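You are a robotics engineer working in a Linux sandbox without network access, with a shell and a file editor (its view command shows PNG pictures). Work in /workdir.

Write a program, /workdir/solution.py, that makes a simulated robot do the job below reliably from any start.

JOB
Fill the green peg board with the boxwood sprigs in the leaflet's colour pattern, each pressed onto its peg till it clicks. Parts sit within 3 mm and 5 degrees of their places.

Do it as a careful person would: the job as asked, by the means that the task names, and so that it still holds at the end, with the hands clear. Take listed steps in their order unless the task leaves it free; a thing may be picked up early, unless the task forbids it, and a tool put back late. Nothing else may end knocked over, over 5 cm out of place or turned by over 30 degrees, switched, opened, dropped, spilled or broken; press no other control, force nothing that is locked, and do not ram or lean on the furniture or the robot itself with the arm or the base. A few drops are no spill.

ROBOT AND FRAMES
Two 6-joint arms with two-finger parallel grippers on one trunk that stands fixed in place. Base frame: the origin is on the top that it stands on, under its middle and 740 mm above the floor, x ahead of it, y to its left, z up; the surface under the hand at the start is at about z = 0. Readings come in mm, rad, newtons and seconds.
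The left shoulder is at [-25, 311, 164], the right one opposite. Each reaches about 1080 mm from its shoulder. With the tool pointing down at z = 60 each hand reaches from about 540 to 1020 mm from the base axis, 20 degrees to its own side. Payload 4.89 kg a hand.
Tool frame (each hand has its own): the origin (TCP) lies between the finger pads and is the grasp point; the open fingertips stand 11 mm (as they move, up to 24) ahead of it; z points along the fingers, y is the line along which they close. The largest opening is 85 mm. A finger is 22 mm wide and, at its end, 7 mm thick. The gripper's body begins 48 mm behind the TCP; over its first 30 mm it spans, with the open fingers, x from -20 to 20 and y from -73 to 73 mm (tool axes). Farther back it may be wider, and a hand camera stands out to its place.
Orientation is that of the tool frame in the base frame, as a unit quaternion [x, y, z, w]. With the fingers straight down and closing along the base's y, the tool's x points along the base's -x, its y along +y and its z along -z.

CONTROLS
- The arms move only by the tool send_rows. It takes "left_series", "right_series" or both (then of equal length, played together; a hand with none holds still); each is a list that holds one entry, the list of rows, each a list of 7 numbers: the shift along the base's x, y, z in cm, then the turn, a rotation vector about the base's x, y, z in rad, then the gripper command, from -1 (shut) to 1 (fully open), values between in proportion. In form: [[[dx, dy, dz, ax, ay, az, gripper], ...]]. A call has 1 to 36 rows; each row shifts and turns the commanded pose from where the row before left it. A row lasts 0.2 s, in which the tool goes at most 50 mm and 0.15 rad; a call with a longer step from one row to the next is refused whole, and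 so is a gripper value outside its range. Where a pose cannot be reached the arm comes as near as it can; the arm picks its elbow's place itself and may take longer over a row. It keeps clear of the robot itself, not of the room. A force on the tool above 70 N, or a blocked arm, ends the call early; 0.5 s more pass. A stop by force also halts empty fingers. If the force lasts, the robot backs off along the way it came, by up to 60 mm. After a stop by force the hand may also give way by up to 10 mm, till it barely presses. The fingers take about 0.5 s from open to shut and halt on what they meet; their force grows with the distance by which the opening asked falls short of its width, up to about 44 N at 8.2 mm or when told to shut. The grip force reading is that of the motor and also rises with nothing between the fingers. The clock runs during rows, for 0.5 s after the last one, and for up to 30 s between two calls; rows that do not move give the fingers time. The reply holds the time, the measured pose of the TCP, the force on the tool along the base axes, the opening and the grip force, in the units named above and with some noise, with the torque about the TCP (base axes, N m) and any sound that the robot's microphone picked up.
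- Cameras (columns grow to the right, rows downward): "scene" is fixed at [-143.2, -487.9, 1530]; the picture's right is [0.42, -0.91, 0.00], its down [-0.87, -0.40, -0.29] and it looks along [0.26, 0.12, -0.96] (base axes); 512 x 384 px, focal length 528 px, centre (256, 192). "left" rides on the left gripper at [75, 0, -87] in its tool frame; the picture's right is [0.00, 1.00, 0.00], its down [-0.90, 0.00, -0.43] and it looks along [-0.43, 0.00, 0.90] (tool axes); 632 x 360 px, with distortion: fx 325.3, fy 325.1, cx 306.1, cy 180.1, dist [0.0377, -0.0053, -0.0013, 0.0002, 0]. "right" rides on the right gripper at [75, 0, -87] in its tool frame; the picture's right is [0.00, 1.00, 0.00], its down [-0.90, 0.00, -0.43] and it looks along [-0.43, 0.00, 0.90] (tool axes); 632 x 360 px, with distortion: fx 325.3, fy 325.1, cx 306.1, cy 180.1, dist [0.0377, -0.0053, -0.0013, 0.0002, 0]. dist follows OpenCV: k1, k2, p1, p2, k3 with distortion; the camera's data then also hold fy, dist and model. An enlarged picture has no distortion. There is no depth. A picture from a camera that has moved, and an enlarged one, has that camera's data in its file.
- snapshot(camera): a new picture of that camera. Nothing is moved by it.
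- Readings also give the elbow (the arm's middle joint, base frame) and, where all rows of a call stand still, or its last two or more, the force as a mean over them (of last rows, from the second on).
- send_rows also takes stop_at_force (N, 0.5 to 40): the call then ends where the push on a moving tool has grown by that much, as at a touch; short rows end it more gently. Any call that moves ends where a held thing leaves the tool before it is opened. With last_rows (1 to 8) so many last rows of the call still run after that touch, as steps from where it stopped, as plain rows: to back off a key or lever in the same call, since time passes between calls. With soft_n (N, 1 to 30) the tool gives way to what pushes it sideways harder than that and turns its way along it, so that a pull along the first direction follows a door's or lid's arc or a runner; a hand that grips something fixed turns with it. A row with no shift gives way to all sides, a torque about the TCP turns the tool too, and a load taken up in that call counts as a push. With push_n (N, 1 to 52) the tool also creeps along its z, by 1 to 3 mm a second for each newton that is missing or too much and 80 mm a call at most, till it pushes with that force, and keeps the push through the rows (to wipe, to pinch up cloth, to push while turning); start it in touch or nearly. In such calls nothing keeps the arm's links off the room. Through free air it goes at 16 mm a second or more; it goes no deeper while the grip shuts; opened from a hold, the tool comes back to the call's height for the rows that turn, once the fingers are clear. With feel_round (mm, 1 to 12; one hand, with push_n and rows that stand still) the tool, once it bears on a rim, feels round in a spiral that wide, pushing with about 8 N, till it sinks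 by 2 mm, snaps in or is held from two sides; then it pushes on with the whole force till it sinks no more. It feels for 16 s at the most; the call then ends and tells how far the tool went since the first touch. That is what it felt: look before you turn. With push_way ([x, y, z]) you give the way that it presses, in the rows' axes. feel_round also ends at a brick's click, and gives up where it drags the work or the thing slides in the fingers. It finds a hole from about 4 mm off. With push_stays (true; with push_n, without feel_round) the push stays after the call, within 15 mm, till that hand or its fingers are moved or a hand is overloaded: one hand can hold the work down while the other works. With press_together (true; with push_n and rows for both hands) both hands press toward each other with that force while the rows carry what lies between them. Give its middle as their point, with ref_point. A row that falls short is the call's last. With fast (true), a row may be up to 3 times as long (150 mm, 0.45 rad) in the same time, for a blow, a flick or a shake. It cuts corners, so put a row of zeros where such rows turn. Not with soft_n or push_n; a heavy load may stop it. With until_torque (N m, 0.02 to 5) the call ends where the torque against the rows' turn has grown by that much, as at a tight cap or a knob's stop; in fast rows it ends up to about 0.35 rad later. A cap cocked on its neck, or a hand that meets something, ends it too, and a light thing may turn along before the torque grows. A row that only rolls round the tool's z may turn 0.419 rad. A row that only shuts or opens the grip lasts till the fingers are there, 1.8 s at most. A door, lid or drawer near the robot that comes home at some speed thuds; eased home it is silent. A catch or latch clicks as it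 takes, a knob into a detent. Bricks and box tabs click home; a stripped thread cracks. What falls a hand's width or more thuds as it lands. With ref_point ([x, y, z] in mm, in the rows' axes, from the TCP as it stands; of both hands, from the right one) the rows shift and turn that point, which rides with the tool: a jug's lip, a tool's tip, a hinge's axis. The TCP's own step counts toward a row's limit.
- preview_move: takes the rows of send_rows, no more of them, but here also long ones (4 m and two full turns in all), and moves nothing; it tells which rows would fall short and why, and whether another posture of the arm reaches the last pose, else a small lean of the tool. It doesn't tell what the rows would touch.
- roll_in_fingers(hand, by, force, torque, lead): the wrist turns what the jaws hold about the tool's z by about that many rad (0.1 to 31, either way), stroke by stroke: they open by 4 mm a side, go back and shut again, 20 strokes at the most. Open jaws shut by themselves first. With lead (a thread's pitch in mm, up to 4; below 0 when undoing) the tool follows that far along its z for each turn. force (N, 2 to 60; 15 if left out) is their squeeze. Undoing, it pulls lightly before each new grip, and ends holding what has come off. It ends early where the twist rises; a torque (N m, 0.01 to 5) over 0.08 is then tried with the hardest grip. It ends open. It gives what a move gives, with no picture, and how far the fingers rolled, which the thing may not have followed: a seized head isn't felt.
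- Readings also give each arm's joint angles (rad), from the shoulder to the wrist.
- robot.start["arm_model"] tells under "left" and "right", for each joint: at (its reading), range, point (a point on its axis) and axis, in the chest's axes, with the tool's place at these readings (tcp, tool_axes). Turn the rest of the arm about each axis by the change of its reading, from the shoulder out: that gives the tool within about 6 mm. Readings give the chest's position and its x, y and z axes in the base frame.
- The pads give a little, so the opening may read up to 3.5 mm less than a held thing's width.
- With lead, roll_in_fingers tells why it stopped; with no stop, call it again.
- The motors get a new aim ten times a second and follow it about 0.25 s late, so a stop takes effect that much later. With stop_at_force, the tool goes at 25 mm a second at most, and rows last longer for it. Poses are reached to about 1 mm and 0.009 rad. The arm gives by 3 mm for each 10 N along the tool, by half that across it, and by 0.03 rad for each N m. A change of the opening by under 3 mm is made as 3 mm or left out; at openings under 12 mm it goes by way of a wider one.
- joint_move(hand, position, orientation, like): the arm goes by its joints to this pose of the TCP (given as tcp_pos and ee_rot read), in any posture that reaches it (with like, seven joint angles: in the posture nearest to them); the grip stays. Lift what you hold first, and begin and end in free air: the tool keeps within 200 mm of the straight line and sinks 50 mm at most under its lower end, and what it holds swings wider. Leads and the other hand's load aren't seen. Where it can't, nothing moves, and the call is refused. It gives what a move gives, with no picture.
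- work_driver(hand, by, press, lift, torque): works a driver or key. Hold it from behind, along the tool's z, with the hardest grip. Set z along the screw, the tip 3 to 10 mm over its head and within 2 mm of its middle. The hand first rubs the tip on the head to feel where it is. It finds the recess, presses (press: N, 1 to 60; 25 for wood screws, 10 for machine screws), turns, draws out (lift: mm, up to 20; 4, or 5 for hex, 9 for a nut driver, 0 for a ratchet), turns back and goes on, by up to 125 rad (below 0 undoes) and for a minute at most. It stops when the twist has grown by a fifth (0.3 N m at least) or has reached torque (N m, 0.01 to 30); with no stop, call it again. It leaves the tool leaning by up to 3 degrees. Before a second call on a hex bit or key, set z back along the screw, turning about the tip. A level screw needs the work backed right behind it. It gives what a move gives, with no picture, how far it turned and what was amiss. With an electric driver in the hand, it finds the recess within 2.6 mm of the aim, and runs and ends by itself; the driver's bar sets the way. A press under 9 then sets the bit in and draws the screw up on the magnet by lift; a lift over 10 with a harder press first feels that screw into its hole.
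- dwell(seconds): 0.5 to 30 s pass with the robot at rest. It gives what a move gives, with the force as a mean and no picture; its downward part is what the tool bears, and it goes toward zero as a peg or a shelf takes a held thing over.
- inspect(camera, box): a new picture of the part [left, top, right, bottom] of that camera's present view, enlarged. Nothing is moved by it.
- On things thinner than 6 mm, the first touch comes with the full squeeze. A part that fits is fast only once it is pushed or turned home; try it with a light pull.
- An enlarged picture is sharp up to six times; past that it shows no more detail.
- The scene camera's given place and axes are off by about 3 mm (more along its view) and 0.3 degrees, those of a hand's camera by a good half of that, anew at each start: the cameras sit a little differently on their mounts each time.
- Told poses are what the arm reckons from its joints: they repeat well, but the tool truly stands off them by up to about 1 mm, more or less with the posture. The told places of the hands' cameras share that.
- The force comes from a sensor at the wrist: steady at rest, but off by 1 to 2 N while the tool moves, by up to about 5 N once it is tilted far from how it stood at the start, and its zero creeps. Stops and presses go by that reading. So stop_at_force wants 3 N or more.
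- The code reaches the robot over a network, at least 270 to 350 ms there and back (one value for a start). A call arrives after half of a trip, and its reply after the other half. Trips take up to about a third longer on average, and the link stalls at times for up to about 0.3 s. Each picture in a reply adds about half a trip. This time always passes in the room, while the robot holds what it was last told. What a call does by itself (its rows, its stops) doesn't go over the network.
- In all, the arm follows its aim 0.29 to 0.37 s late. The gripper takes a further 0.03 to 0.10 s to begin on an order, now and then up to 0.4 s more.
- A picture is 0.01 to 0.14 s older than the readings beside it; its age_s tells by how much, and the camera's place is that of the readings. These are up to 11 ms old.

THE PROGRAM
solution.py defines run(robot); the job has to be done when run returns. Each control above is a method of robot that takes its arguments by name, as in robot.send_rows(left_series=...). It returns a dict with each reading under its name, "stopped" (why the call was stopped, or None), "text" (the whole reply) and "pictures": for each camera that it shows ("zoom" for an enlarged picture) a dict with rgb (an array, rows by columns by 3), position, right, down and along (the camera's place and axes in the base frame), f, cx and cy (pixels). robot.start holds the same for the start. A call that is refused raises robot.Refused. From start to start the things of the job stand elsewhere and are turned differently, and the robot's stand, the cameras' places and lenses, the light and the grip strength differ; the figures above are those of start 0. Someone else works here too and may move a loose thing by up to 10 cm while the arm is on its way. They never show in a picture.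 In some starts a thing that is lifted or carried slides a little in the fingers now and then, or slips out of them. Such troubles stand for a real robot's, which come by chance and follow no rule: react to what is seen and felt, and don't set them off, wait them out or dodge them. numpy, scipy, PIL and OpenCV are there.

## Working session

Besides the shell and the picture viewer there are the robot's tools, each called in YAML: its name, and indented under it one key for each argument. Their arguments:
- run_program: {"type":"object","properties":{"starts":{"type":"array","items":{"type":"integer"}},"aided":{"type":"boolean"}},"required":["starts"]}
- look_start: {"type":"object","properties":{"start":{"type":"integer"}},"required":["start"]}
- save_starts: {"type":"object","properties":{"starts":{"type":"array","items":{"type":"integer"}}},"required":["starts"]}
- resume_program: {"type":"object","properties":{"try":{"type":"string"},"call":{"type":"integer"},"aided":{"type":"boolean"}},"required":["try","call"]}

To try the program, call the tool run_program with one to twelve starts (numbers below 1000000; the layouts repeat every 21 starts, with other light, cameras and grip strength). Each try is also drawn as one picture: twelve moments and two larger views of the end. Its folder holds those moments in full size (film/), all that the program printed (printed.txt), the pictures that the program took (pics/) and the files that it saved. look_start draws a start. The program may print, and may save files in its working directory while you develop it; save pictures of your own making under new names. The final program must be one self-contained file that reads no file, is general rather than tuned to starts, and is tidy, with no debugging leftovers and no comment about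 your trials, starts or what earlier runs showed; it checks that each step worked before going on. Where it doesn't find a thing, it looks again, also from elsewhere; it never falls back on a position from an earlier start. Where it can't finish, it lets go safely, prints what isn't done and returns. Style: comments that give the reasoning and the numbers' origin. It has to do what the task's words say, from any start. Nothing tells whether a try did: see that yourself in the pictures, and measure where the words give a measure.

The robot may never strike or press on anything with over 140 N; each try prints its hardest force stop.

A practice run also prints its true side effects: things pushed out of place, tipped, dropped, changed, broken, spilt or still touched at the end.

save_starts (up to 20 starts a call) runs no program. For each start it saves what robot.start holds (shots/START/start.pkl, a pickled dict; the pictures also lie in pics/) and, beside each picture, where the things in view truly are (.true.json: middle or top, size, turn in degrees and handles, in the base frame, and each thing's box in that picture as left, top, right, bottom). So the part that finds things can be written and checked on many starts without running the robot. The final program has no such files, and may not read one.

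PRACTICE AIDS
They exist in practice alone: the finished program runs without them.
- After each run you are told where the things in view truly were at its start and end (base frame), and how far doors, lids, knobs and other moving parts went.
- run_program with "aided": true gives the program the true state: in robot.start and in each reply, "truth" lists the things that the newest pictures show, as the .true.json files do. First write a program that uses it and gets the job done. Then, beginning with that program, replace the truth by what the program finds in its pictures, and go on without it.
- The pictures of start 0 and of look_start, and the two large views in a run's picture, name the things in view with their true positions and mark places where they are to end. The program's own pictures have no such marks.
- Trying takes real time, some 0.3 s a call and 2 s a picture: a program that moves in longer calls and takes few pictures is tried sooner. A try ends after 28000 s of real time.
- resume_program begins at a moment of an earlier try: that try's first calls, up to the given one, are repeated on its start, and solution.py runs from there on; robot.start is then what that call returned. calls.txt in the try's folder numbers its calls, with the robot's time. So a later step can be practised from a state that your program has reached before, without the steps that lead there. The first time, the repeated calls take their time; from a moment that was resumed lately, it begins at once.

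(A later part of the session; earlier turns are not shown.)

```bash
cd /workdir && cat src/b_arm.py && cat src/z_debug.py && cat build.sh
```

```text
# A pose is (x, y, z, yaw, lean): where the foot of a gripped sprig is, or would be, and how the
# hand stands over it. At yaw 0 the fingers close along y and the camera is on the -x side; a
# positive lean swings the hand about the closing line so that the camera comes to the top.
FINGERTIPS = 24.0               # ahead of the TCP when nearly shut
FINGER_HALF_WIDTH = 11.0
GRIP_HEIGHT = SHOULDER + 2      # of the fingertips over the foot: just clear of the body
CAMERA = np.array([75.0, 0.0, -87.0])
FULLY_OPEN = 85.0

# Balls (x, y, z, radius) in the tool frame that enclose fingers, knuckles, body and camera.
HAND_BALLS = np.array([(0, side * y, z, radius) for side in (-1, 1)
                       for y, z, radius in ((22, 5, 17), (38, -30, 22), (50, -62, 24))]
                      + [(0, 0, z, 45) for z in (-100, -140, -185)] + [(75, 0, -100, 35)], float)
# The wrist, from the arm model: its middle behind the TCP, its two offsets and its housings' size.
WRIST_BEHIND, WRIST_LINK, WRIST_ASIDE, WRIST_RADIUS = 242.0, 100.0, 134.0, 60.0


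def pose_at(place, z, yaw, lean):
    return np.array([place[0], place[1], z, yaw, lean], float)


def raised(pose, z):
    return pose_at(pose, z, *pose[3:])


def tool_turn(yaw, lean):
    return Rotation.from_euler("ZY", [yaw, lean + np.pi])


def foot_in_tool(lean):
    """Where the foot of an upright sprig lies in the frame of a hand that grips it with this lean.

    A leaning finger reaches lowest with one corner, so the sprig's axis is put 4 mm from it."""
    aside = -7 * np.clip(lean / np.radians(28), -1, 1)
    drop = GRIP_HEIGHT + (FINGER_HALF_WIDTH - abs(aside)) * abs(np.sin(lean))
    return np.array([aside - drop * np.sin(lean), 0, FINGERTIPS + drop * np.cos(lean)])


def tool_frame(pose):
    """The TCP and the tool's turn at a pose."""
    turn = tool_turn(*pose[3:])
    return pose[:3] - turn.apply(foot_in_tool(pose[4])), turn


def sighting(point, z, yaw, lean, angle):
    """The pose at height z whose camera sees a point at this angle from the tool's z."""
    tcp, turn = tool_frame(pose_at((0, 0), z, yaw, lean))
    eye, ray = tcp + turn.apply(CAMERA), turn.apply([-np.sin(angle), 0, np.cos(angle)])
    return pose_at(point[:2] - (eye + ray * (point[2] - eye[2]) / ray[2])[:2], z, yaw, lean)


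def steps_along(start, path, step, turn_step):
    """Poses along straight legs, with the TCP's steps no longer than given."""
    poses = []
    for end in path:
        turning = np.linalg.norm(end[3:] - start[3:])
        length = np.linalg.norm(end[:3] - start[:3]) + 65 * abs(end[4] - start[4]) + 30 * abs(end[3] - start[3])
        count = int(max(length / step, turning / turn_step)) + 1
        poses += [start + (end - start) * k / count for k in range(1, count + 1)]
        start = end
    return poses


class Arm:
    """One arm, moved by poses. Rows are relative, so it keeps track of what was last commanded."""

    def __init__(self, robot, side):
        self.robot, self.side = robot, side
        self.base = np.array(robot.start["arm_model"][side]["point"][0][:2], float)
        self.reply = robot.start
        self.opening = FULLY_OPEN
        self.sounds = ""
        self.pose = np.zeros(5)
        self.resync()

    def read(self, name):
        return np.array(self.reply[f"{self.side}_{name}"], float)

    def measured(self):
        return self.read("tcp_pos"), Rotation.from_quat(self.read("ee_rot"))

    def where(self, point_in_tool):
        tcp, turn = self.measured()
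        return tcp + turn.apply(point_in_tool)

    def width(self):
        return float(self.read("grip_width"))

    def support(self):
        """The upward force on the tool."""
        return float(self.read("wrist_force")[2])

    def resync(self):
        """Take the measured pose as the commanded one, as the robot does after a stop."""
        self.aim = self.measured()
        across, closing, _ = self.aim[1].as_matrix().T
        yaw = np.arctan2(-closing[0], closing[1])
        yaw += 2 * np.pi * np.round((self.pose[3] - yaw) / (2 * np.pi))
        lean = np.arctan2(across[2], -across[:2] @ heading(yaw))
        self.pose = np.r_[self.where(foot_in_tool(lean)), yaw, lean]

    def bearing(self, place):
        return np.arctan2(*(place[:2] - self.base)[::-1])

    def radius(self, place):
        return np.linalg.norm(place[:2] - self.base)

    def rows_to(self, poses):
        rows, (tcp, turn) = [], self.aim
        for next_tcp, next_turn in map(tool_frame, poses):
            rows.append(np.r_[(next_tcp - tcp) / 10, (next_turn * turn.inv()).as_rotvec(),
                              2 * self.opening / FULLY_OPEN - 1].tolist())
            tcp, turn = next_tcp, next_turn
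        return rows

    def send(self, rows, **options):
        self.reply = self.robot.send_rows(**{f"{self.side}_series": [rows]}, **options)
        self.sounds += str(self.reply.get("heard") or "")
        if self.reply["stopped"]:
            self.resync()
        return not self.reply["stopped"]

    def move(self, path, step=40.0, **options):
        """Go through the poses; False if the robot stopped on the way."""
        poses, start = [], self.pose
        for end in path:
            # A row of rest at each corner keeps the lagging arm from cutting it.
            poses += steps_along(start, [end], step, 0.13) + [end]
            start = end
        for first in range(0, len(poses), 36):
            part = poses[first:first + 36]
            if not self.send(self.rows_to(part), **options):
                return False
            self.pose, self.aim = part[-1], tool_frame(part[-1])
            # An arm that can't reach a pose ends short without a word. Under load it gives 0.3 mm/N.
            if np.linalg.norm(self.measured()[0] - self.aim[0]) > 8 + 0.4 * np.linalg.norm(self.read("wrist_force")):
                self.resync()
                return False
        return True

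    def arrive(self, path, step=40.0):
        """Move through free air and make sure of the end: a stop can leave the command offset."""
        for _ in range(3):
            if not self.move(path, step):
                return False
            tcp, turn = self.measured()
            shift, twist = tcp - self.aim[0], (turn * self.aim[1].inv()).as_rotvec()
            if np.linalg.norm(shift) < 2 and np.linalg.norm(twist) < 0.02:
                # Half of what is left goes into the next rows, so that no offset builds up.
                self.aim = self.aim[0] + shift / 2, Rotation.from_rotvec(twist / 2) * self.aim[1]
                return True
            self.resync()
            path = path[-1:]
        return False

    def grip(self, opening):
        """Set the fingers, the arm at rest; gives the width that they came to."""
        self.opening = opening
        self.send([[0.0] * 6 + [2 * opening / FULLY_OPEN - 1]] * 2)
        return self.width()

    def snag(self, path):
        """The first pose on a path that the robot would not reach, or None. Its preview knows the
        joints and its own body, but not the room."""
        step, poses = 30.0, None
        while poses is None or len(poses) > 36:
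            poses = steps_along(self.pose, path, step, step / 150)
            step *= 1.3
        try:
            reply = self.robot.preview_move(**{f"{self.side}_series": [self.rows_to(poses)]})
        except self.robot.Refused:
            return poses[0]
        row = re.search(r"row (\d+)", str(reply.get(f"{self.side} hand would fall short")))
        return poses[int(row[1]) - 1] if row else None

    def balls(self, pose):
        """Centres and radii of balls round the hand and the wrist; None if the arm can't stand so."""
        tcp, turn = tool_frame(pose)
        along = turn.apply([0, 0, 1])
        wrist = tcp - WRIST_BEHIND * along
        if self.radius(wrist) < WRIST_ASIDE + 30:
            return None
        swing = self.bearing(wrist) - np.arcsin(WRIST_ASIDE / self.radius(wrist))
        aside = np.r_[heading(swing + np.pi / 2), 0]
        link = np.cross(along, aside)
        knuckle = wrist - WRIST_LINK * link / np.linalg.norm(link)
        forearm_end = knuckle - WRIST_ASIDE * aside
        # Upper arm and forearm are 817 mm together, from a shoulder 164 mm up; joint 6 ends at 3.05.
        if np.hypot(self.radius(forearm_end), forearm_end[2] - 164) > 790 or abs(swing - pose[3]) > 2.75:
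            return None
        return (np.vstack([tcp + turn.apply(HAND_BALLS[:, :3]), wrist, knuckle, forearm_end]),
                np.r_[HAND_BALLS[:, 3], [WRIST_RADIUS] * 3])


# ======== dev only
import functools as _ft, time as _time
np.set_printoptions(suppress=True,precision=2,linewidth=200)
_N=[0]; _depth=[0]; _last=[None]
class _Proxy:
    def __init__(s,r): s.r=r; s.start=r.start; s.Refused=r.Refused
    def __getattr__(s,name):
        f=getattr(s.r,name)
        def g(**kw):
            r=f(**kw); _N[0]+=1
            if name=='send_rows':
                _last[0]=r
                print('   '*_depth[0]+f"#{_N[0]} t={r['time_s']} n={len(list(kw.values())[0][0])}",r['right_tcp_pos'],'F',r['right_wrist_force'],'T',r['right_torque'],'w',r['right_grip_width'],r.get('heard') or '', ('STOP '+str(r['stopped'])) if r['stopped'] else '')
            elif name=='preview_move':
                t=str(r.get('right hand would fall short',''))
                if t: print('   '*_depth[0]+f"#{_N[0]} preview",t[t.find('('):][:90])
            else:
                print('   '*_depth[0]+f"#{_N[0]}",name)
            if 'truth' in r and name in ('snapshot','send_rows') and _last[0]:
                p=np.array(_last[0]['right_tcp_pos']); th=r['truth']['things'] if isinstance(r['truth'],dict) else r['truth']
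                th=[t for t in th if t['name']=='boxwood sprig']
                if th:
                    t=min(th,key=lambda t:np.linalg.norm(t['centre']-p)); print('   '*_depth[0]+'  TRUE',t['centre'],'tilt',t['tilt'],'yaw',t['yaw'])
                for t in th:
                    if t['tilt']>65 and name=='snapshot': print('   '*_depth[0]+'  TILTED',t['centre'],t['tilt'],t['yaw'])
            return r
        return g
def _short(v):
    if isinstance(v,Sprig): return f"{v.colour}{v.place} s={v.score:.2f} f={v.failures}"
    if isinstance(v,(View,Job)) or hasattr(v,'__next__'): return type(v).__name__
    if isinstance(v,(list,tuple)): return '['+', '.join(_short(x) for x in v[:20])+']'
    if isinstance(v,float): return f'{v:.2f}'
    return str(v)
def _trace(name):
    f=getattr(Job,name)
    @_ft.wraps(f)
    def g(self,*a,**k):
        print('   '*_depth[0]+'>',name,*[_short(x) for x in a]); _depth[0]+=1
        try: r=f(self,*a,**k)
        finally: _depth[0]-=1
        extra=''
        if name=='look_closely': extra=_short(a[0])
        if name=='take' and r: extra=str(self.foot-foot_in_tool(self.arm.pose[4]))+' pose '+str(self.arm.pose)
        if name=='sight_peg' and r is not None: extra='dev '+str(r-self.board.pegs()[a[0]])
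        if name=='prepare': extra=f"{self.board} {self.leaflet} mount {self.mount[:3]} {np.degrees(self.mount[3:])} {''.join(c[0] for c in self.pattern)} n={len(self.sprigs)} "+_short(self.sprigs)
        print('   '*_depth[0]+'<',name,_short(r),extra); return r
    setattr(Job,name,g)
for _n in ('prepare fill choose fetch look_closely take put_down plant sight_peg feel_for_peg press_home find_board_again set_up fit_board '
           'stand_up check_board tip_over clear_peg recover sort_out').split():
    if hasattr(Job,_n): _trace(_n)
_run=run
def run(robot):
    t=_time.time()
    try: _run(_Proxy(robot))
    finally: print('REAL',round(_time.time()-t),'cpu',round(_time.process_time())); print(' '*2500)
#!/bin/sh
# build.sh [dev]: src/*.py -> solution.py
cd /workdir; cat src/a_vision.py src/b_arm.py src/c_job.py > solution.py
[ "$1" = dev ] && cat src/z_debug.py $2 >> solution.py
python3 -m py_compile solution.py && rm -rf __pycache__ && wc -l solution.py
```

```bash
cd /workdir && cat src/c_job.py
```

```text
CARRY = 75.0                    # foot height on the way: over the sprigs on the board, which end at 62
HOVER = 85.0                    # foot height for close pictures
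HIGH = 345.0                    # over the leaflet
APPROACH_OPENING = 48.0         # 12 mm a side round the top, and still clear of the neighbours
LOOSE_OPENING = 38.0
PRESS_LIMIT = 50.0              # push fits need up to 45 N
LEANS = np.radians([0, 15, 28, 38, 50, 62])     # past 62 degrees the hand would brush other sprigs
# How near the arm's base axis a sprig can be gripped with these leans, from the robot's previews.
NEAREST = (205, 162, 128, 120, 115, 111)
# Survey poses (x and y from the arm's base, yaw and lean in degrees). At a lean of 25 degrees
# the camera looks straight down. The second set looks past whatever hid a sprig in the first.
SURVEYS = (((270, 0, 0, 25), (330, -290, -10, -8), (10, -270, -88, 25), (50, 270, 80, 25),
            (170, 470, 65, 15), (210, 560, 60, 5), (330, 430, 10, -8)),
           ((330, 560, 20, -15), (170, 400, 100, -5), (200, 200, 45, 25), (300, 130, 0, 10),
            (300, -130, 0, 10), (200, -200, -45, 25), (340, -380, 0, -18), (90, -370, -75, 15)))
# The socket finds the peg from about 1.8 mm off, so tries 2.4 mm apart leave no gap.
SEARCH = [np.zeros(2)] + [radius * heading(2 * np.pi * k / count)
                          for radius, count in ((2.4, 6), (4.6, 12)) for k in range(count)]


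class Job:
    def __init__(self, robot):
        self.robot = robot
        self.arm = Arm(robot, "right")
        self.gain = np.ones(3, np.float32)
        self.mount = np.zeros(6)
        self.leaflet = None
        self.board = None
        self.pattern = []
        self.filled = set()
        self.sprigs = []                # the loose ones
        self.table = []                 # places where things were seen to stand
        self.foot = None                # of the held sprig, in the tool frame

    # ---- Moving among the things

    def room_to_base(self, place, lean):
        return self.arm.radius(place) - np.interp(lean, LEANS, NEAREST)

    def leans_for(self, place):
        """The leans that leave some room to the arm's base, the least first."""
        return [lean for lean in LEANS[:-1] if self.room_to_base(place, lean) > 8] + [LEANS[-1]]

    def is_clear(self, pose):
        """Whether the hand, and a sprig in it, keep off the leaflet, the wall and the arm's base."""
        balls = self.arm.balls(pose)
        if balls is None or self.room_to_base(pose, pose[4]) < 0:
            return False
        if self.leaflet is None:
            return True
        centres, radii = balls
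        # The wall lies somewhere beyond the farthest thing that stands on the table.
        wall = max(place[0] for place in self.table)
        sprig = pose[:3] + (0, 0, SPRIG_HEIGHT / 2)
        return ((self.leaflet.distance(centres) > radii + 8).all() and (centres[:, 0] + radii < wall).all()
                and (pose[2] < HOVER / 2 or self.leaflet.distance(sprig) > SPRIG_RADIUS + 3))

    def is_clear_along(self, start, path):
        return all(map(self.is_clear, steps_along(start, path, 20, 0.2)))

    def in_the_open(self, pose):
        """The nearest pose that is well away from the arm's base, the mast and the leaflet."""
        place = pose[:2]
        if self.arm.radius(pose) < 280:
            place = self.arm.base + 280 * heading(self.arm.bearing(pose))
        elif self.leaflet is not None:
            place = (np.clip(pose[0], 230, self.leaflet.footprint()[:, 0].min() - 110), pose[1])
        return pose_at(place, *pose[2:])

    def route(self, goal, then=()):
        """A path to the goal that is clear and in reach, as are the poses that follow it; or None."""
        start = raised(self.arm.pose, max(self.arm.pose[2], CARRY))
        end = raised(goal, max(goal[2], CARRY))
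        leave, enter = self.in_the_open(start), self.in_the_open(end)
        hub = pose_at(self.arm.base + (290, 0), max(start[2], end[2]), 0, 0)
        for vias in ([], [enter], [leave], [leave, enter], [leave, hub, enter],
                     [raised(start, HIGH), raised(hub, HIGH), raised(end, HIGH)]):
            path = [start] * bool(start[2] > self.arm.pose[2]) + vias + [end] + [goal] * bool(end[2] > goal[2])
            if self.is_clear_along(start, vias + [end]):
                snag = self.arm.snag(path + list(then))
                if snag is None:
                    return path
                if np.linalg.norm(snag[:2] - goal[:2]) < 1:
                    break               # the trouble is at the goal itself, whatever the way there
        return None

    def travel(self, path):
        """Follow a route, more slowly with a sprig so that it would not fly far if it slipped."""
        return path is not None and self.arm.arrive(path, 44 if self.foot is None else 30)

    # ---- Looking

    def view(self):
        picture = self.robot.snapshot(camera="right")["pictures"]["right"]
        return View(picture, self.gain, self.mount, holding=self.foot is not None)

    def view_from(self, pose):
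        if self.foot is None:
            self.arm.opening = FULLY_OPEN
        return self.view() if self.travel(self.route(pose)) else None

    def view_of(self, point, height=HOVER, angle=np.radians(18)):
        """A close picture of a point, from the first pose that is clear and has a free sight."""
        bearing = self.arm.bearing(point)
        poses = [sighting(point, z, bearing + yaw, lean, angle) for z in (height, height + 70)
                 for lean in np.radians([0, 15, 28, -12]) for yaw in np.radians([0, 30, -30, 60, -60, 90, -90])]
        rim = point + at_height([SPRIG_RADIUS * heading(k) for k in range(7)], 0)
        tries = 0
        for pose in poses:
            tcp, turn = tool_frame(pose)
            if self.is_clear(pose) and not self.leaflet.hides(tcp + turn.apply(CAMERA), rim).any():
                view = self.view_from(pose)
                tries += 1
                if view is not None or tries == 8:
                    return view
        return None

    def views_round(self, point):
        """Slanting pictures of a point from all sides that the hand can get to."""
        poses = (sighting(point, HOVER + 40, self.arm.bearing(point) + yaw, 0, np.radians(30))
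                 for yaw in np.radians([-145, -90, -30, 30, 90, 135]))
        views = (self.view_from(pose) for pose in poses if self.is_clear(pose))
        return [view for view in views if view is not None]

    def survey_pose(self, x, y, yaw, lean):
        return pose_at(self.arm.base + (x, y), HIGH, *np.radians([yaw, lean]))

    def survey(self, poses):
        views = (self.view_from(self.survey_pose(*pose)) for pose in poses)
        return [view for view in views if view is not None]

    def read_leaflet(self):
        for y, yaw in ((20, 0), (150, 0), (-110, 0), (300, 10), (-220, -10), (150, 30)):
            view = self.view_from(raised(self.survey_pose(270, y, yaw, -20), HIGH - 60))
            leaflet = view and find_leaflet(view)
            if leaflet:
                self.leaflet = leaflet
                self.table += list(leaflet.footprint())
                self.pattern = read_pattern(view, leaflet)
                return
        raise GiveUp("the leaflet was not found")

    def note_sprigs(self, view, middle, half, step):
        """Bring the list of loose sprigs up to date with a picture; gives those that it shows."""
        shown = []
        for new in find_sprigs(view, self.leaflet, middle, half, step):
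            if any(np.linalg.norm(new.place - peg) < 30 for peg in self.board.pegs()[list(self.filled)]):
                continue
            known = [old for old in self.sprigs if np.linalg.norm(old.place - new.place) < 32]
            if known:
                known[0].place, known[0].colour, known[0].score = new.place, new.colour, new.score
            else:
                self.sprigs.append(new)
            shown.append(known[0] if known else new)
            self.table.append(new.place + (SPRIG_RADIUS - 8, 0))
        return shown

    def note_survey(self, views):
        for view in views:
            self.note_sprigs(view, self.arm.base + (300, 140), 630, 2.0)

    def sight_pegs(self, view, board, reach):
        """The free pegs that a picture shows from no more than 35 degrees off the vertical."""
        near = [(index, peg) for index, peg in enumerate(board.pegs()) if index not in self.filled
                and np.linalg.norm(peg - view.eye[:2]) < 0.7 * (view.eye[2] - BOARD_TOP)]
        found = {index: find_peg(view, peg, reach) for index, peg in near}
        return {index: place for index, place in found.items() if place is not None}

    def fit_board(self, board, views, reach, calibrate):
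        """Fit the peg lattice, and if asked the camera's mount, to pictures; None if it won't fit."""
        seen = [(view, index, view.slopes(at_height(place, BOARD_TOP)))
                for view in views for index, place in self.sight_pegs(view, board, reach).items()]
        if len(seen) < (20 if calibrate else 1):
            return None

        def misfit(guess):
            """Each term over its expected error: 0.001 rad a peg, 2 mm and 0.004 rad for the mount."""
            pegs = at_height(Board(guess[:2], guess[2]).pegs(), BOARD_TOP)
            mount = guess[3:] if calibrate else self.mount
            for view in views:
                view.set_mount(mount)
            errors = [(view.slopes(pegs[index]) - slopes) / 0.001 for view, index, slopes in seen]
            return np.r_[np.ravel(errors), (guess[2] - board.yaw) / 0.03, guess[3:6] / 2, guess[6:] / 0.004]

        fit = least_squares(misfit, np.r_[board.place, board.yaw, np.zeros(6)], loss="soft_l1",
                            x_scale=[1, 1, 0.01, 1, 1, 1, 0.005, 0.005, 0.005])
        if np.median(abs(fit.fun[:-7])) > 3:
            return None
        if calibrate:
            self.mount = fit.x[3:]
        return Board(fit.x[:2], fit.x[2])

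    def set_up(self, views):
        """Find the board and calibrate the camera: the error of its mount turns with the hand."""
        outline = find_board(views, self.leaflet, self.arm.base + (300, 80))
        if outline is None:
            return False
        spot = self.in_the_open(pose_at(outline.place, HOVER, 0, 0))
        views = [self.view_from(pose_at(spot, z, self.arm.bearing(spot) + yaw, 0))
                 for z, yaw in ((HOVER + 50, -2.5), (HOVER, -1.6), (HOVER + 50, -0.5), (HOVER, 0.5), (HOVER, 1.7))]
        views = [view for view in views if view is not None]
        # Of the square's four turns, those two face the reader; only one has its pegs in the lattice.
        quarter = np.pi / 2
        first = self.leaflet.yaw - quarter + (outline.yaw - self.leaflet.yaw) % quarter
        boards = [Board(outline.place, yaw) for yaw in (first, first + quarter)]
        board = max(boards, key=lambda board: sum(len(self.sight_pegs(view, board, 10)) for view in views))
        self.board = self.fit_board(board, views, 10, calibrate=True)
        return self.board is not None

    def find_board_again(self):
        """The board is not where it was: take its outline from above, then its free pegs."""
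        middle = at_height(self.board.place, BOARD_TOP)
        for shifts in (((0, 0), (70, 0)), ((-60, 60), (0, -90), (90, 0))):
            views = [self.view_of(middle + (*shift, 0), HIGH, np.radians(10)) for shift in shifts]
            outline = find_board([view for view in views if view], self.leaflet, self.board.place)
            if outline:
                turn = (outline.yaw - self.board.yaw + np.pi / 4) % (np.pi / 2) - np.pi / 4
                self.board = Board(outline.place, self.board.yaw + turn)
                return

    # ---- Gripping

    def grips(self, place, z, leans):
        """Clear gripping poses at a place, those first that face away from the arm's base."""
        for lean in leans:
            # Near the base there is room only for a hand that points at it.
            spread = 120 if self.arm.radius(place) > 232 else 15
            for yaw in np.radians(10 + np.array(sorted(range(-spread, spread + 1, 15), key=abs))):
                pose = pose_at(place, z, self.arm.bearing(place) + yaw, lean)
                if self.is_clear(pose) and self.is_clear_along(pose, [raised(pose, CARRY)]):
                    yield pose

    def crossed_grips(self, place, z, lean):
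        """Pairs of an upright first squeeze and a final grip at right angles to it."""
        if self.arm.radius(place) < 232:        # the upright hand can't turn freely nearer than that
            return
        for grip in self.grips(place, z, [lean]):
            for turn in (-np.pi / 2, np.pi / 2):
                squeeze = pose_at(place, z, grip[3] + turn, 0)
                if self.is_clear_along(raised(squeeze, CARRY), [squeeze, grip]):
                    yield [squeeze, grip]

    def pinch(self):
        """Shut the fingers; whether they have a sprig's top between them."""
        return 13 < self.arm.grip(0) < TOP_WIDTH - 2

    def back_off(self):
        """Let go, rise, and forget the hold."""
        self.foot = None
        self.arm.grip(max(self.arm.width() + 14, LOOSE_OPENING) if self.arm.width() < 70 else FULLY_OPEN)
        self.arm.arrive([raised(self.arm.pose, max(self.arm.pose[2], HOVER))])

    def take(self, sprig, choices):
        """Grip a sprig by the first choice of poses in reach; each pose centres it along one line."""
        arm = self.arm
        arm.opening = APPROACH_OPENING
        for _, poses in zip(range(12), choices):
            path = self.route(raised(poses[0], poses[0][2] + 22), then=poses + [raised(poses[-1], CARRY)])
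            if path is not None:
                break
        else:
            return False
        if not (self.travel(path) and arm.move(poses[:1], step=5, stop_at_force=8)):
            self.back_off()
            return False
        lines = []
        for pose in poses:
            if lines:
                arm.grip(LOOSE_OPENING)
            if not ((not lines or arm.move([pose])) and self.pinch()):
                self.back_off()
                return False
            # The top now lies in the plane midway between the pads.
            top = arm.where(foot_in_tool(pose[4])) + tool_error(arm, pose, SHOULDER + 7)
            lines.append((heading(pose[3] + np.pi / 2), top[:2]))
        if len(lines) == 1:
            lines.append((heading(pose[3]), sprig.place))
        axis = np.linalg.solve([normal for normal, _ in lines], [normal @ point for normal, point in lines])
        tcp, turn = arm.measured()
        self.foot = turn.inv().apply(at_height(axis, pose[2]) - tcp) * (1, 0, 1)
        self.sprigs.remove(sprig)
        return True

    def still_holds(self):
        if self.arm.width() < 10:
            self.foot = None
        return self.foot is not None

    def free_spots(self, near):
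        """Places with room for the hand, between things that stand on the table, nearest first."""
        hull = cv2.convexHull(np.array(self.table, np.float32))
        spots = [spot for spot in grid_round(self.arm.base + (260, 80), 500, 20).reshape(-1, 2)
                 if 270 < self.arm.radius(spot) < 600 and spot[0] > 160 and self.board.distance(spot) > 55
                 and self.leaflet.distance(at_height(spot, 0)) > 90 and np.linalg.norm(spot) > 220
                 and cv2.pointPolygonTest(hull, tuple(map(float, spot)), True) > 0
                 and all(np.linalg.norm(spot - sprig.place) > 75 for sprig in self.sprigs)]
        return sorted(spots, key=lambda spot: np.linalg.norm(spot - near[:2]))

    def put_down(self, colour, lean, next_lean):
        """Stand the held sprig on the table where it can be gripped afresh with next_lean."""
        tried = []
        for spot in self.free_spots(self.arm.pose):
            if len(tried) == 6 or not self.still_holds():
                break
            if any(np.linalg.norm(spot - other) < 60 for other in tried):
                continue
            pose = next(self.grips(spot, 0, [lean]), None)
            if pose is None or next(self.crossed_grips(spot, 0, next_lean), None) is None:
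                continue
            tried.append(spot)
            if not self.travel(self.route(raised(pose, CARRY), then=[pose])):
                continue
            # A touch higher up than a slid sprig could explain means that something is in the way.
            self.arm.move([raised(pose, -1)], step=5, stop_at_force=6)
            if self.still_holds() and self.arm.pose[2] < 14:
                self.back_off()
                self.sprigs.append(Sprig(spot, colour, 1.0))
                return self.sprigs[-1]
            self.arm.arrive([raised(pose, CARRY)])
        if self.still_holds():
            raise GiveUp("there is no free place to put a sprig down")
        return None

    def look_closely(self, sprig):
        """Measure a sprig anew just before gripping it, since someone may have moved it."""
        view = self.view_of(at_height(sprig.place, OUTLINE_HEIGHT))
        if view is None:
            return False
        if sprig not in self.note_sprigs(view, sprig.place, 130, 1.0):
            self.sprigs.remove(sprig)
            return False
        return True

    def choose(self, colour, lean):
        """A loose sprig of this colour, by preference one that can be gripped as needed."""
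        for poses in ((),) + SURVEYS:
            self.note_survey(self.survey(poses))
            sprigs = [sprig for sprig in self.sprigs if sprig.colour == colour and sprig.failures < 4]
            if sprigs:
                return min(sprigs, key=lambda sprig: (
                    sprig.failures, next(self.crossed_grips(sprig.place, 0, lean), None) is None, -sprig.score))
        return None

    def fetch(self, sprig, colour, lean):
        """Take a sprig, centred; one in a tight corner is first moved to where there is room."""
        for _ in range(2):
            if not (self.look_closely(sprig) and sprig.colour == colour):
                break
            if self.take(sprig, self.crossed_grips(sprig.place, 0, lean)):
                return True
            leans = sorted(self.leans_for(sprig.place) + list(-LEANS[1:3]), key=abs)
            if not self.take(sprig, ([pose] for pose in self.grips(sprig.place, 0, leans))):
                break
            sprig = self.put_down(colour, self.arm.pose[4], lean)
            if sprig is None:
                return False
        sprig.failures += 1
        return False

    # ---- Pressing on

    def stance(self, peg):
        """The yaw and the least lean with which the hand can work at a peg, with room to search."""
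        return self.arm.bearing(peg) + np.radians(10), self.leans_for(peg)[0]

    def sight_peg(self, index, lean):
        """Where a peg is, seen past the held sprig from nearly the posture of the press.

        The arm's own error of up to 1 mm is then the same in the picture as in the press."""
        for attempt in range(3):
            peg = self.board.pegs()[index]
            yaw = self.stance(peg)[0]
            pose = sighting(at_height(peg, BOARD_TOP), HOVER, yaw, min(lean, LEANS[2]), np.radians(10))
            view = self.view_from(pose)
            if not self.still_holds():
                return None
            place = view and find_peg(view, peg, 8)
            if place is not None:
                if np.linalg.norm(place - peg) > 2:
                    self.board = self.fit_board(self.board, [view], 10, calibrate=False) or self.board
                return place
            if attempt < 2:
                self.find_board_again()
        return None

    def feel_for_peg(self, place, yaw, lean):
        """Lower the sprig till its socket has taken the peg's tip; the pose there, or None."""
        arm = self.arm
        for offset in SEARCH:
            above = pose_at(place + offset, PEG_TOP + 4, yaw, lean)
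            if not (arm.move([raised(arm.pose, above[2]), above], step=3) and self.still_holds()):
                return None
            unloaded = arm.support()
            error = place + offset - arm.where(self.foot)[:2]
            above[:2] += error
            # 4.5 mm down, a sprig that stands on the peg's tip bears about 13 N.
            if not arm.move([above, raised(above, PEG_TOP - 4.5)], step=1.5):
                return None
            if arm.support() - unloaded < 6 or arm.width() > TOP_WIDTH - 2:
                return arm.pose
        return None

    def press_home(self, pose):
        """Press harder step by step till the click; the arm gives about 1 mm for each 3 N."""
        arm = self.arm
        for depth in range(2, 24, 3):
            if "snap" in arm.sounds or arm.support() > PRESS_LIMIT:
                break
            if not arm.move([raised(pose, BOARD_TOP - depth)], step=2):
                break
        arm.move([raised(pose, arm.pose[2] + max(arm.support(), 0) / 3)], step=3)
        return "snap" in arm.sounds

    def plant(self, index, lean):
        """Put the held sprig on a peg; whether it clicked."""
        place = self.sight_peg(index, lean)
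        if place is None:
            return False
        yaw = self.stance(place)[0]
        above = pose_at(place, PEG_TOP + 14, yaw, lean)
        self.arm.sounds = ""
        if not (self.travel(self.route(above, then=[raised(above, BOARD_TOP)])) and self.still_holds()):
            return False
        pose = self.feel_for_peg(place, yaw, lean)
        if pose is None or not self.press_home(pose):
            return False
        self.back_off()
        return True

    def fill(self, index):
        colour = self.pattern[index]
        for _ in range(12):
            lean = self.stance(self.board.pegs()[index])[1]
            sprig = self.choose(colour, lean)
            if sprig is None:
                return
            if not self.fetch(sprig, colour, lean):
                continue
            if self.plant(index, lean):
                self.filled.add(index)
                return
            if self.still_holds():
                self.put_down(colour, lean, lean)

    # ---- The whole job

    def prepare(self):
        left = Arm(self.robot, "left")
        parked = pose_at(left.base + (340, 30), HIGH, 0, 0)
        if not (left.arrive([raised(left.pose, HIGH), parked]) and self.arm.arrive([raised(self.arm.pose, HIGH)])):
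            raise GiveUp("the hands could not be raised")
        middle = self.view_from(self.survey_pose(*SURVEYS[0][0]))
        if middle is None:
            raise GiveUp("the hand could not get over the table")
        self.gain = grey_gain(middle.picture)
        self.read_leaflet()
        views = [View(middle.picture, self.gain, self.mount)] + self.survey(SURVEYS[0][1:])
        if not self.set_up(views):
            views = self.survey(SURVEYS[1])
            if not self.set_up(views):
                raise GiveUp("the board and its pegs were not found")
        for view in views:
            view.set_mount(self.mount)
        self.note_survey(views)

    def work(self):
        self.prepare()
        # The leaflet's steps go from the rarest colour to the commonest. Within a colour the pegs
        # that need a leaning hand come first, while there are most sprigs to choose from.
        order = sorted(range(len(PEGS)), key=lambda index: (
            self.pattern.count(self.pattern[index]), self.arm.radius(self.board.pegs()[index])))
        for index in order:
            self.fill(index)


def tool_error(arm, pose, height):
    """How a point this high on the sprig's axis is displaced by the hand's small error in turn."""
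    return (arm.measured()[1] * tool_turn(*pose[3:]).inv()).apply([0, 0, height])


def run(robot):
    job = Job(robot)
    try:
        job.work()
    except GiveUp as reason:
        print(f"Stopped: {reason}.")
    if len(job.filled) < len(PEGS):
        print(f"Not done: {len(PEGS) - len(job.filled)} pegs have no sprig.")
```

```bash
cd /workdir && cat tmp/ed.py tmp/dv.py tmp/dd.py tmp/ax.py tmp/x4.py tmp/sum.py; nproc; free -g
```

```text
def sub(f,a,b):
    s=open(f).read(); assert s.count(a)==1,(f,a[:80],s.count(a)); open(f,'w').write(s.replace(a,b))
def block(f,start,end,new):
    s=open(f).read(); assert s.count(start)==1,(start,s.count(start)); i=s.index(start); j=s.index(end,i+1) if end else len(s); open(f,'w').write(s[:i]+new+s[j:])
V,A,J='/workdir/src/a_vision.py','/workdir/src/b_arm.py','/workdir/src/c_job.py'
import sys,glob,pickle,time,re,json; sys.path[:0]=['/workdir/tmp','/workdir/src']
from cam import load
from PIL import Image
import a_vision as A
from a_vision import *
np.set_printoptions(suppress=True,precision=2,linewidth=170)
DB=pickle.load(open('/workdir/data/truth.pkl','rb'))
def files(d): return sorted(glob.glob(d+'/*_right.png'),key=lambda f:int(f.split('/')[-1].split('_')[0]))[1:]
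def ctx(d):
    t=[l for l in open(d+'/printed.txt') if l.startswith('< prepare')][0]
    n=[float(x) for x in re.findall(r'-?\d+\.\d*(?:e-?\d+)?',t.replace('float64',''))]
    return grey_gain(load(files(d)[0])),Board(np.array(n[:2]),n[2]),Leaflet(np.array(n[3:5]),n[5]),np.r_[n[6:9],np.radians(n[9:12])]
def snaps(d):
    """(file, context name, args) for every snapshot"""
    st=[];out=[];fs=files(d)
    for l in open(d+'/printed.txt'):
        t=l.strip()
        if t.startswith('> '): st.append(t[2:])
        elif t.startswith('< '): st.pop()
        elif t.endswith('snapshot'): out.append((fs[len(out)] if len(out)<len(fs) else None,st[-1] if st else '',t.split()[0]))
    return out
from dv import *
DR=[]
for s in (38,39,40):
    for k,d in enumerate(pickle.load(open(f'/workdir/data/drops{s}.pkl','rb'))):
        d['name']=f'{s}.{k}'; d['V']=[View(p,d['gain'],d['mount']) for p in d['views']]; d['c']=np.array(d['true']['centre']); DR.append(d)
def crop(v,c,half=50,size=150,img=None):
    x,y=v.pixels(c); img=np.clip(v.rgb*150/np.percentile(v.rgb,70),0,255) if img is None else img
    return cv2.resize(cv2.getRectSubPix(img.astype(np.float32),(2*half,2*half),(float(x),float(y))),(size,size),interpolation=cv2.INTER_CUBIC).clip(0,255).astype(np.uint8)
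def sheet(rows,f='/workdir/tmp/a.png',cols=2):
    w=max(len(r) for r in rows); rows=[np.hstack(r+[r[0]*0]*(w-len(r))) for r in rows]
    while len(rows)%cols: rows.append(rows[0]*0)
    Image.fromarray(np.vstack([np.hstack(rows[i:i+cols]) for i in range(0,len(rows),cols)])).save(f)
if __name__=='__main__':
    rows=[]
    for d in DR:
        r=[crop(v,d['c']) for v in d['V']]
        if not r: print('no views',d['name']); continue
        cv2.putText(r[0],f"{d['name']} {d['true']['tilt']}",(2,14),0,.5,(255,0,0),2); rows.append(r)
    sheet(rows)
from dd import *
PROFILE=((0,11),(2.5,11),(2.6,4.5),(7,4.5),(9,13),(13,22),(19,23),(26,19),(33,12),(41,9),(45,4))
RESTS=((0,23),(46,24),(124,21))
def foliage_mask(rgb,step):
    g,y=tints(blurred(rgb,0.6/step))
    level=np.log(rgb.mean(-1)+12)
    rough=blurred(abs(blurred(level,0.7/step)-blurred(level,2/step)),1.5/step)
    return ramp(y,0.2,0.4),ramp(rough,0.03,0.07)
def outline(view,centre,axis,half,step,prof=PROFILE):
    u=np.cross(axis,(0.3,0.5,0.8)); u/=np.linalg.norm(u); w=np.cross(axis,u)
    ring=heading(np.arange(20)*np.pi/10).T@np.array([u,w])
    pts=np.array([centre+(h-23)*axis+r*ring for h,r in prof])
    flat=view.eye[:2]+(pts[...,:2]-view.eye[:2])*((view.eye[2]-centre[2])/(view.eye[2]-pts[...,2]))[...,None]
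    px=np.round((flat-centre[:2]+half)/step*16).astype(np.int32)[...,::-1]
    n=int(2*half/step)+1; im=np.zeros((n,n),np.uint8)
    for a,b in zip(px,px[1:]): cv2.fillConvexPoly(im,cv2.convexHull(np.vstack([a,b])),1,shift=4)
    return im.astype(np.float32)
def axis_of(t,a): return np.r_[np.sin(t)*heading(a),np.cos(t)]
def masks(d,c,half,step):
    out=[]
    for v in d['V']:
        t,r=foliage_mask(v.sample(at_height(grid_round(c,half,step),c[2])),step)
        out.append(np.maximum(t,r) if d['colour']=='white' else t)
    return out
def fit(d,c,prof=PROFILE):
    step=1.;M=masks(d,c,46,step); res=[]
    for t,z in RESTS:
        for a in np.radians(range(0,360,15) if t else [0]):
            ax=axis_of(np.radians(t),a)
            s=sum(cv2.matchTemplate(2*m.astype(np.float32)-1,outline(v,c,ax,36,step,prof),cv2.TM_CCORR) for v,m in zip(d['V'],M))/len(M)
            i,j=np.unravel_index(s.argmax(),s.shape); res.append((s.max(),t,np.degrees(a),c[:2]+(np.array([i,j])-10)*step))
    return sorted(res,key=lambda r:-r[0])
if __name__=='__main__':
    rows=[]
    for d in DR:
        if not d['V'] or d['c'][2]>30: continue
        if d['name']=='39.7': d['colour']='yellow'
        c=np.r_[d['c'][:2],22.]; r=fit(d,c); b=r[0]
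        best={t:max((x for x in r if x[1]==t),key=lambda x:x[0]) for t,_ in RESTS}
        print(d['name'],d['colour'][0],d['true']['tilt'],'->',b[1],'OK' if abs(b[1]-d['true']['tilt'])<10 else 'XX',{t:(int(x[0]),int(x[2])) for t,x in best.items()},b[3]-c[:2])
        row=[]
        for v,m in zip(d['V'],masks(d,np.r_[b[3],22],36,1.)):
            o=outline(v,np.r_[b[3],22],axis_of(np.radians(b[1]),np.radians(b[2])),36,1.)
            row.append(cv2.resize((np.dstack([m,o*.6+m*.4,m*0+o*.5])*255).astype(np.uint8),(130,130)))
        rows.append(row)
    sheet(rows)
import pickle
def _things(r): return [t for t in (r['truth']['things'] if isinstance(r['truth'],dict) else r['truth']) if t['name']=='boxwood sprig']
def _work(self):
    self.prepare(); arm=self.arm; rng=np.random.default_rng(int(self.robot.start['right_tcp_pos'][2]*10)); out=[]
    def record(colour,at):
        self.foot=None; self.robot.dwell(seconds=2); arm.opening=85; arm.arrive([raised(arm.pose,220)]); r=self.robot.snapshot(camera='right')
        T=[t for t in _things(r)+_things(arm.reply) if all(np.linalg.norm(t['centre'][:2]-p)>14 or t['tilt']>20 for p in [s.place for s in self.sprigs]+list(self.board.pegs()[list(self.filled)])) and all(np.linalg.norm(t['centre'][:2]-o['true']['centre'][:2] if 0 else np.array(t['centre'][:2])-o['true']['centre'][:2])>14 for o in out)]
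        if not T: print('DROP none'); return
        t=min(T,key=lambda t:np.linalg.norm(t['centre'][:2]-at[:2])); print('DROP',colour,at,t)
        vs=self.views_round(np.array(t['centre'])+np.r_[rng.normal(0,10,2),0])
        out.append(dict(colour=colour,true=t,views=[v.picture for v in vs],gain=self.gain,mount=self.mount,board=(self.board.place,self.board.yaw),leaflet=(self.leaflet.place,self.leaflet.yaw),
             loose=[(s.place,s.colour) for s in self.sprigs],planted=[(i,self.pattern[i]) for i in self.filled],others=[(o['true']['centre'],o['colour']) for o in out]))
        pickle.dump(out,open('drops.pkl','wb')); return t
    for k,colour in enumerate(('white','green','yellow','green','white','green')):
        s=self.choose(colour,0)
        if not self.fetch(s,colour,0): continue
        spots=[p for p in self.free_spots(np.array([330,-120])) if all(np.linalg.norm(p-o['true']['centre'][:2])>90 for o in out)]
        for p in spots[:6]:
            pose=pose_at(p,CARRY,arm.bearing(p)+rng.uniform(-.6,.6),np.radians(rng.choice([35,50,62])))
            if self.travel(self.route(pose)): break
        arm.move([raised(pose,rng.uniform(35,75))]); arm.grip(60); t=record(colour,pose)
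    for i in (11,13,8,9,15,16):
        self.fill(i)
    for colour,off in (('yellow',(60,10)),('green',(-30,0)),('green',(-70,35))):
        s=self.choose(colour,0)
        if s is None or not self.fetch(s,colour,0): continue
        pose=pose_at(self.board.place+off,HOVER,0,0.3)
        self.travel(self.route(pose)); arm.grip(60); record(colour,pose)
Job.work=_work
import sys,re,glob
# sum.py run-dirs... : one line per fill
for d in sys.argv[1:]:
    print('==',d); line=''; 
    for l in open(d+'/printed.txt'):
        t=l.strip()
        if t.startswith('< prepare'): print(re.sub(r'array|np.float64|place=|\s+',' ',t)[:260])
        elif t.startswith('> fill'): line=t[2:]+':'
        elif t.startswith('< look_closely'): line+=' L'+re.sub(r'\s+',' ',t[15:]).replace('True ','').split(' s=')[0]
        elif t.startswith('< take'): line+=' T'+(re.sub(r'\s+',' ',t[11:]).split(' pose')[0] if 'True' in t else 'fail')
        elif t.startswith('> put_down'): line+=' PUT'
        elif t.startswith('> plant'): line+=' lean'+t.split()[-1]
        elif t.startswith('< sight_peg'): line+=' dev'+re.sub(r'\s+',' ',t.split('dev')[-1])
        elif t.startswith('> feel_for_peg'): p0=[float(x) for x in re.findall(r'-?[\d.]+',t)[:2]]; n=0
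        elif t.startswith('< feel_for_peg'):
            p=re.findall(r'-?[\d.]+',t); line+=f' probes{n//2}'+(f'({float(p[0])-p0[0]:.1f},{float(p[1])-p0[1]:.1f})' if p else 'FAIL')
        elif t.startswith('< press_home'): line+=' home'+t[13:14]
        elif t.startswith('> ') and t.split()[1] in ('find_board_again','stand_up','check_board','tip_over','recover','sort_out'): line+=' '+t.split()[1].upper()
        elif t.startswith('< fill'): print(line); line=''
        elif t.startswith('#'):
            n=globals().get('n',0)+1
            if 'snap ' in t+' ' : line+=' snap@'+re.search(r'F \[.*?, .*?, (.*?)\]',t)[1]
            if 'STOP' in t: line+=' STOP'+t.split()[0]+':'+t.split('STOP')[1][:34]
            m=re.search(r' w [\d.]+ (\w.*?)(STOP|$)',t)
            if m and 'snap' not in m[1] and not m[1].startswith('STOP'): line+=' HEARD '+m[1]
        elif t.startswith('TILTED'): line+=' '+t.replace(' ','')
        elif t.startswith(('REAL','Not done','Stopped','Traceback','Note')) or 'Error' in t: print(line,t); line=''
2
               total        used        free      shared  buff/cache   available
Mem:               3           0           3           0           0           3
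Swap:              0           0           0
```

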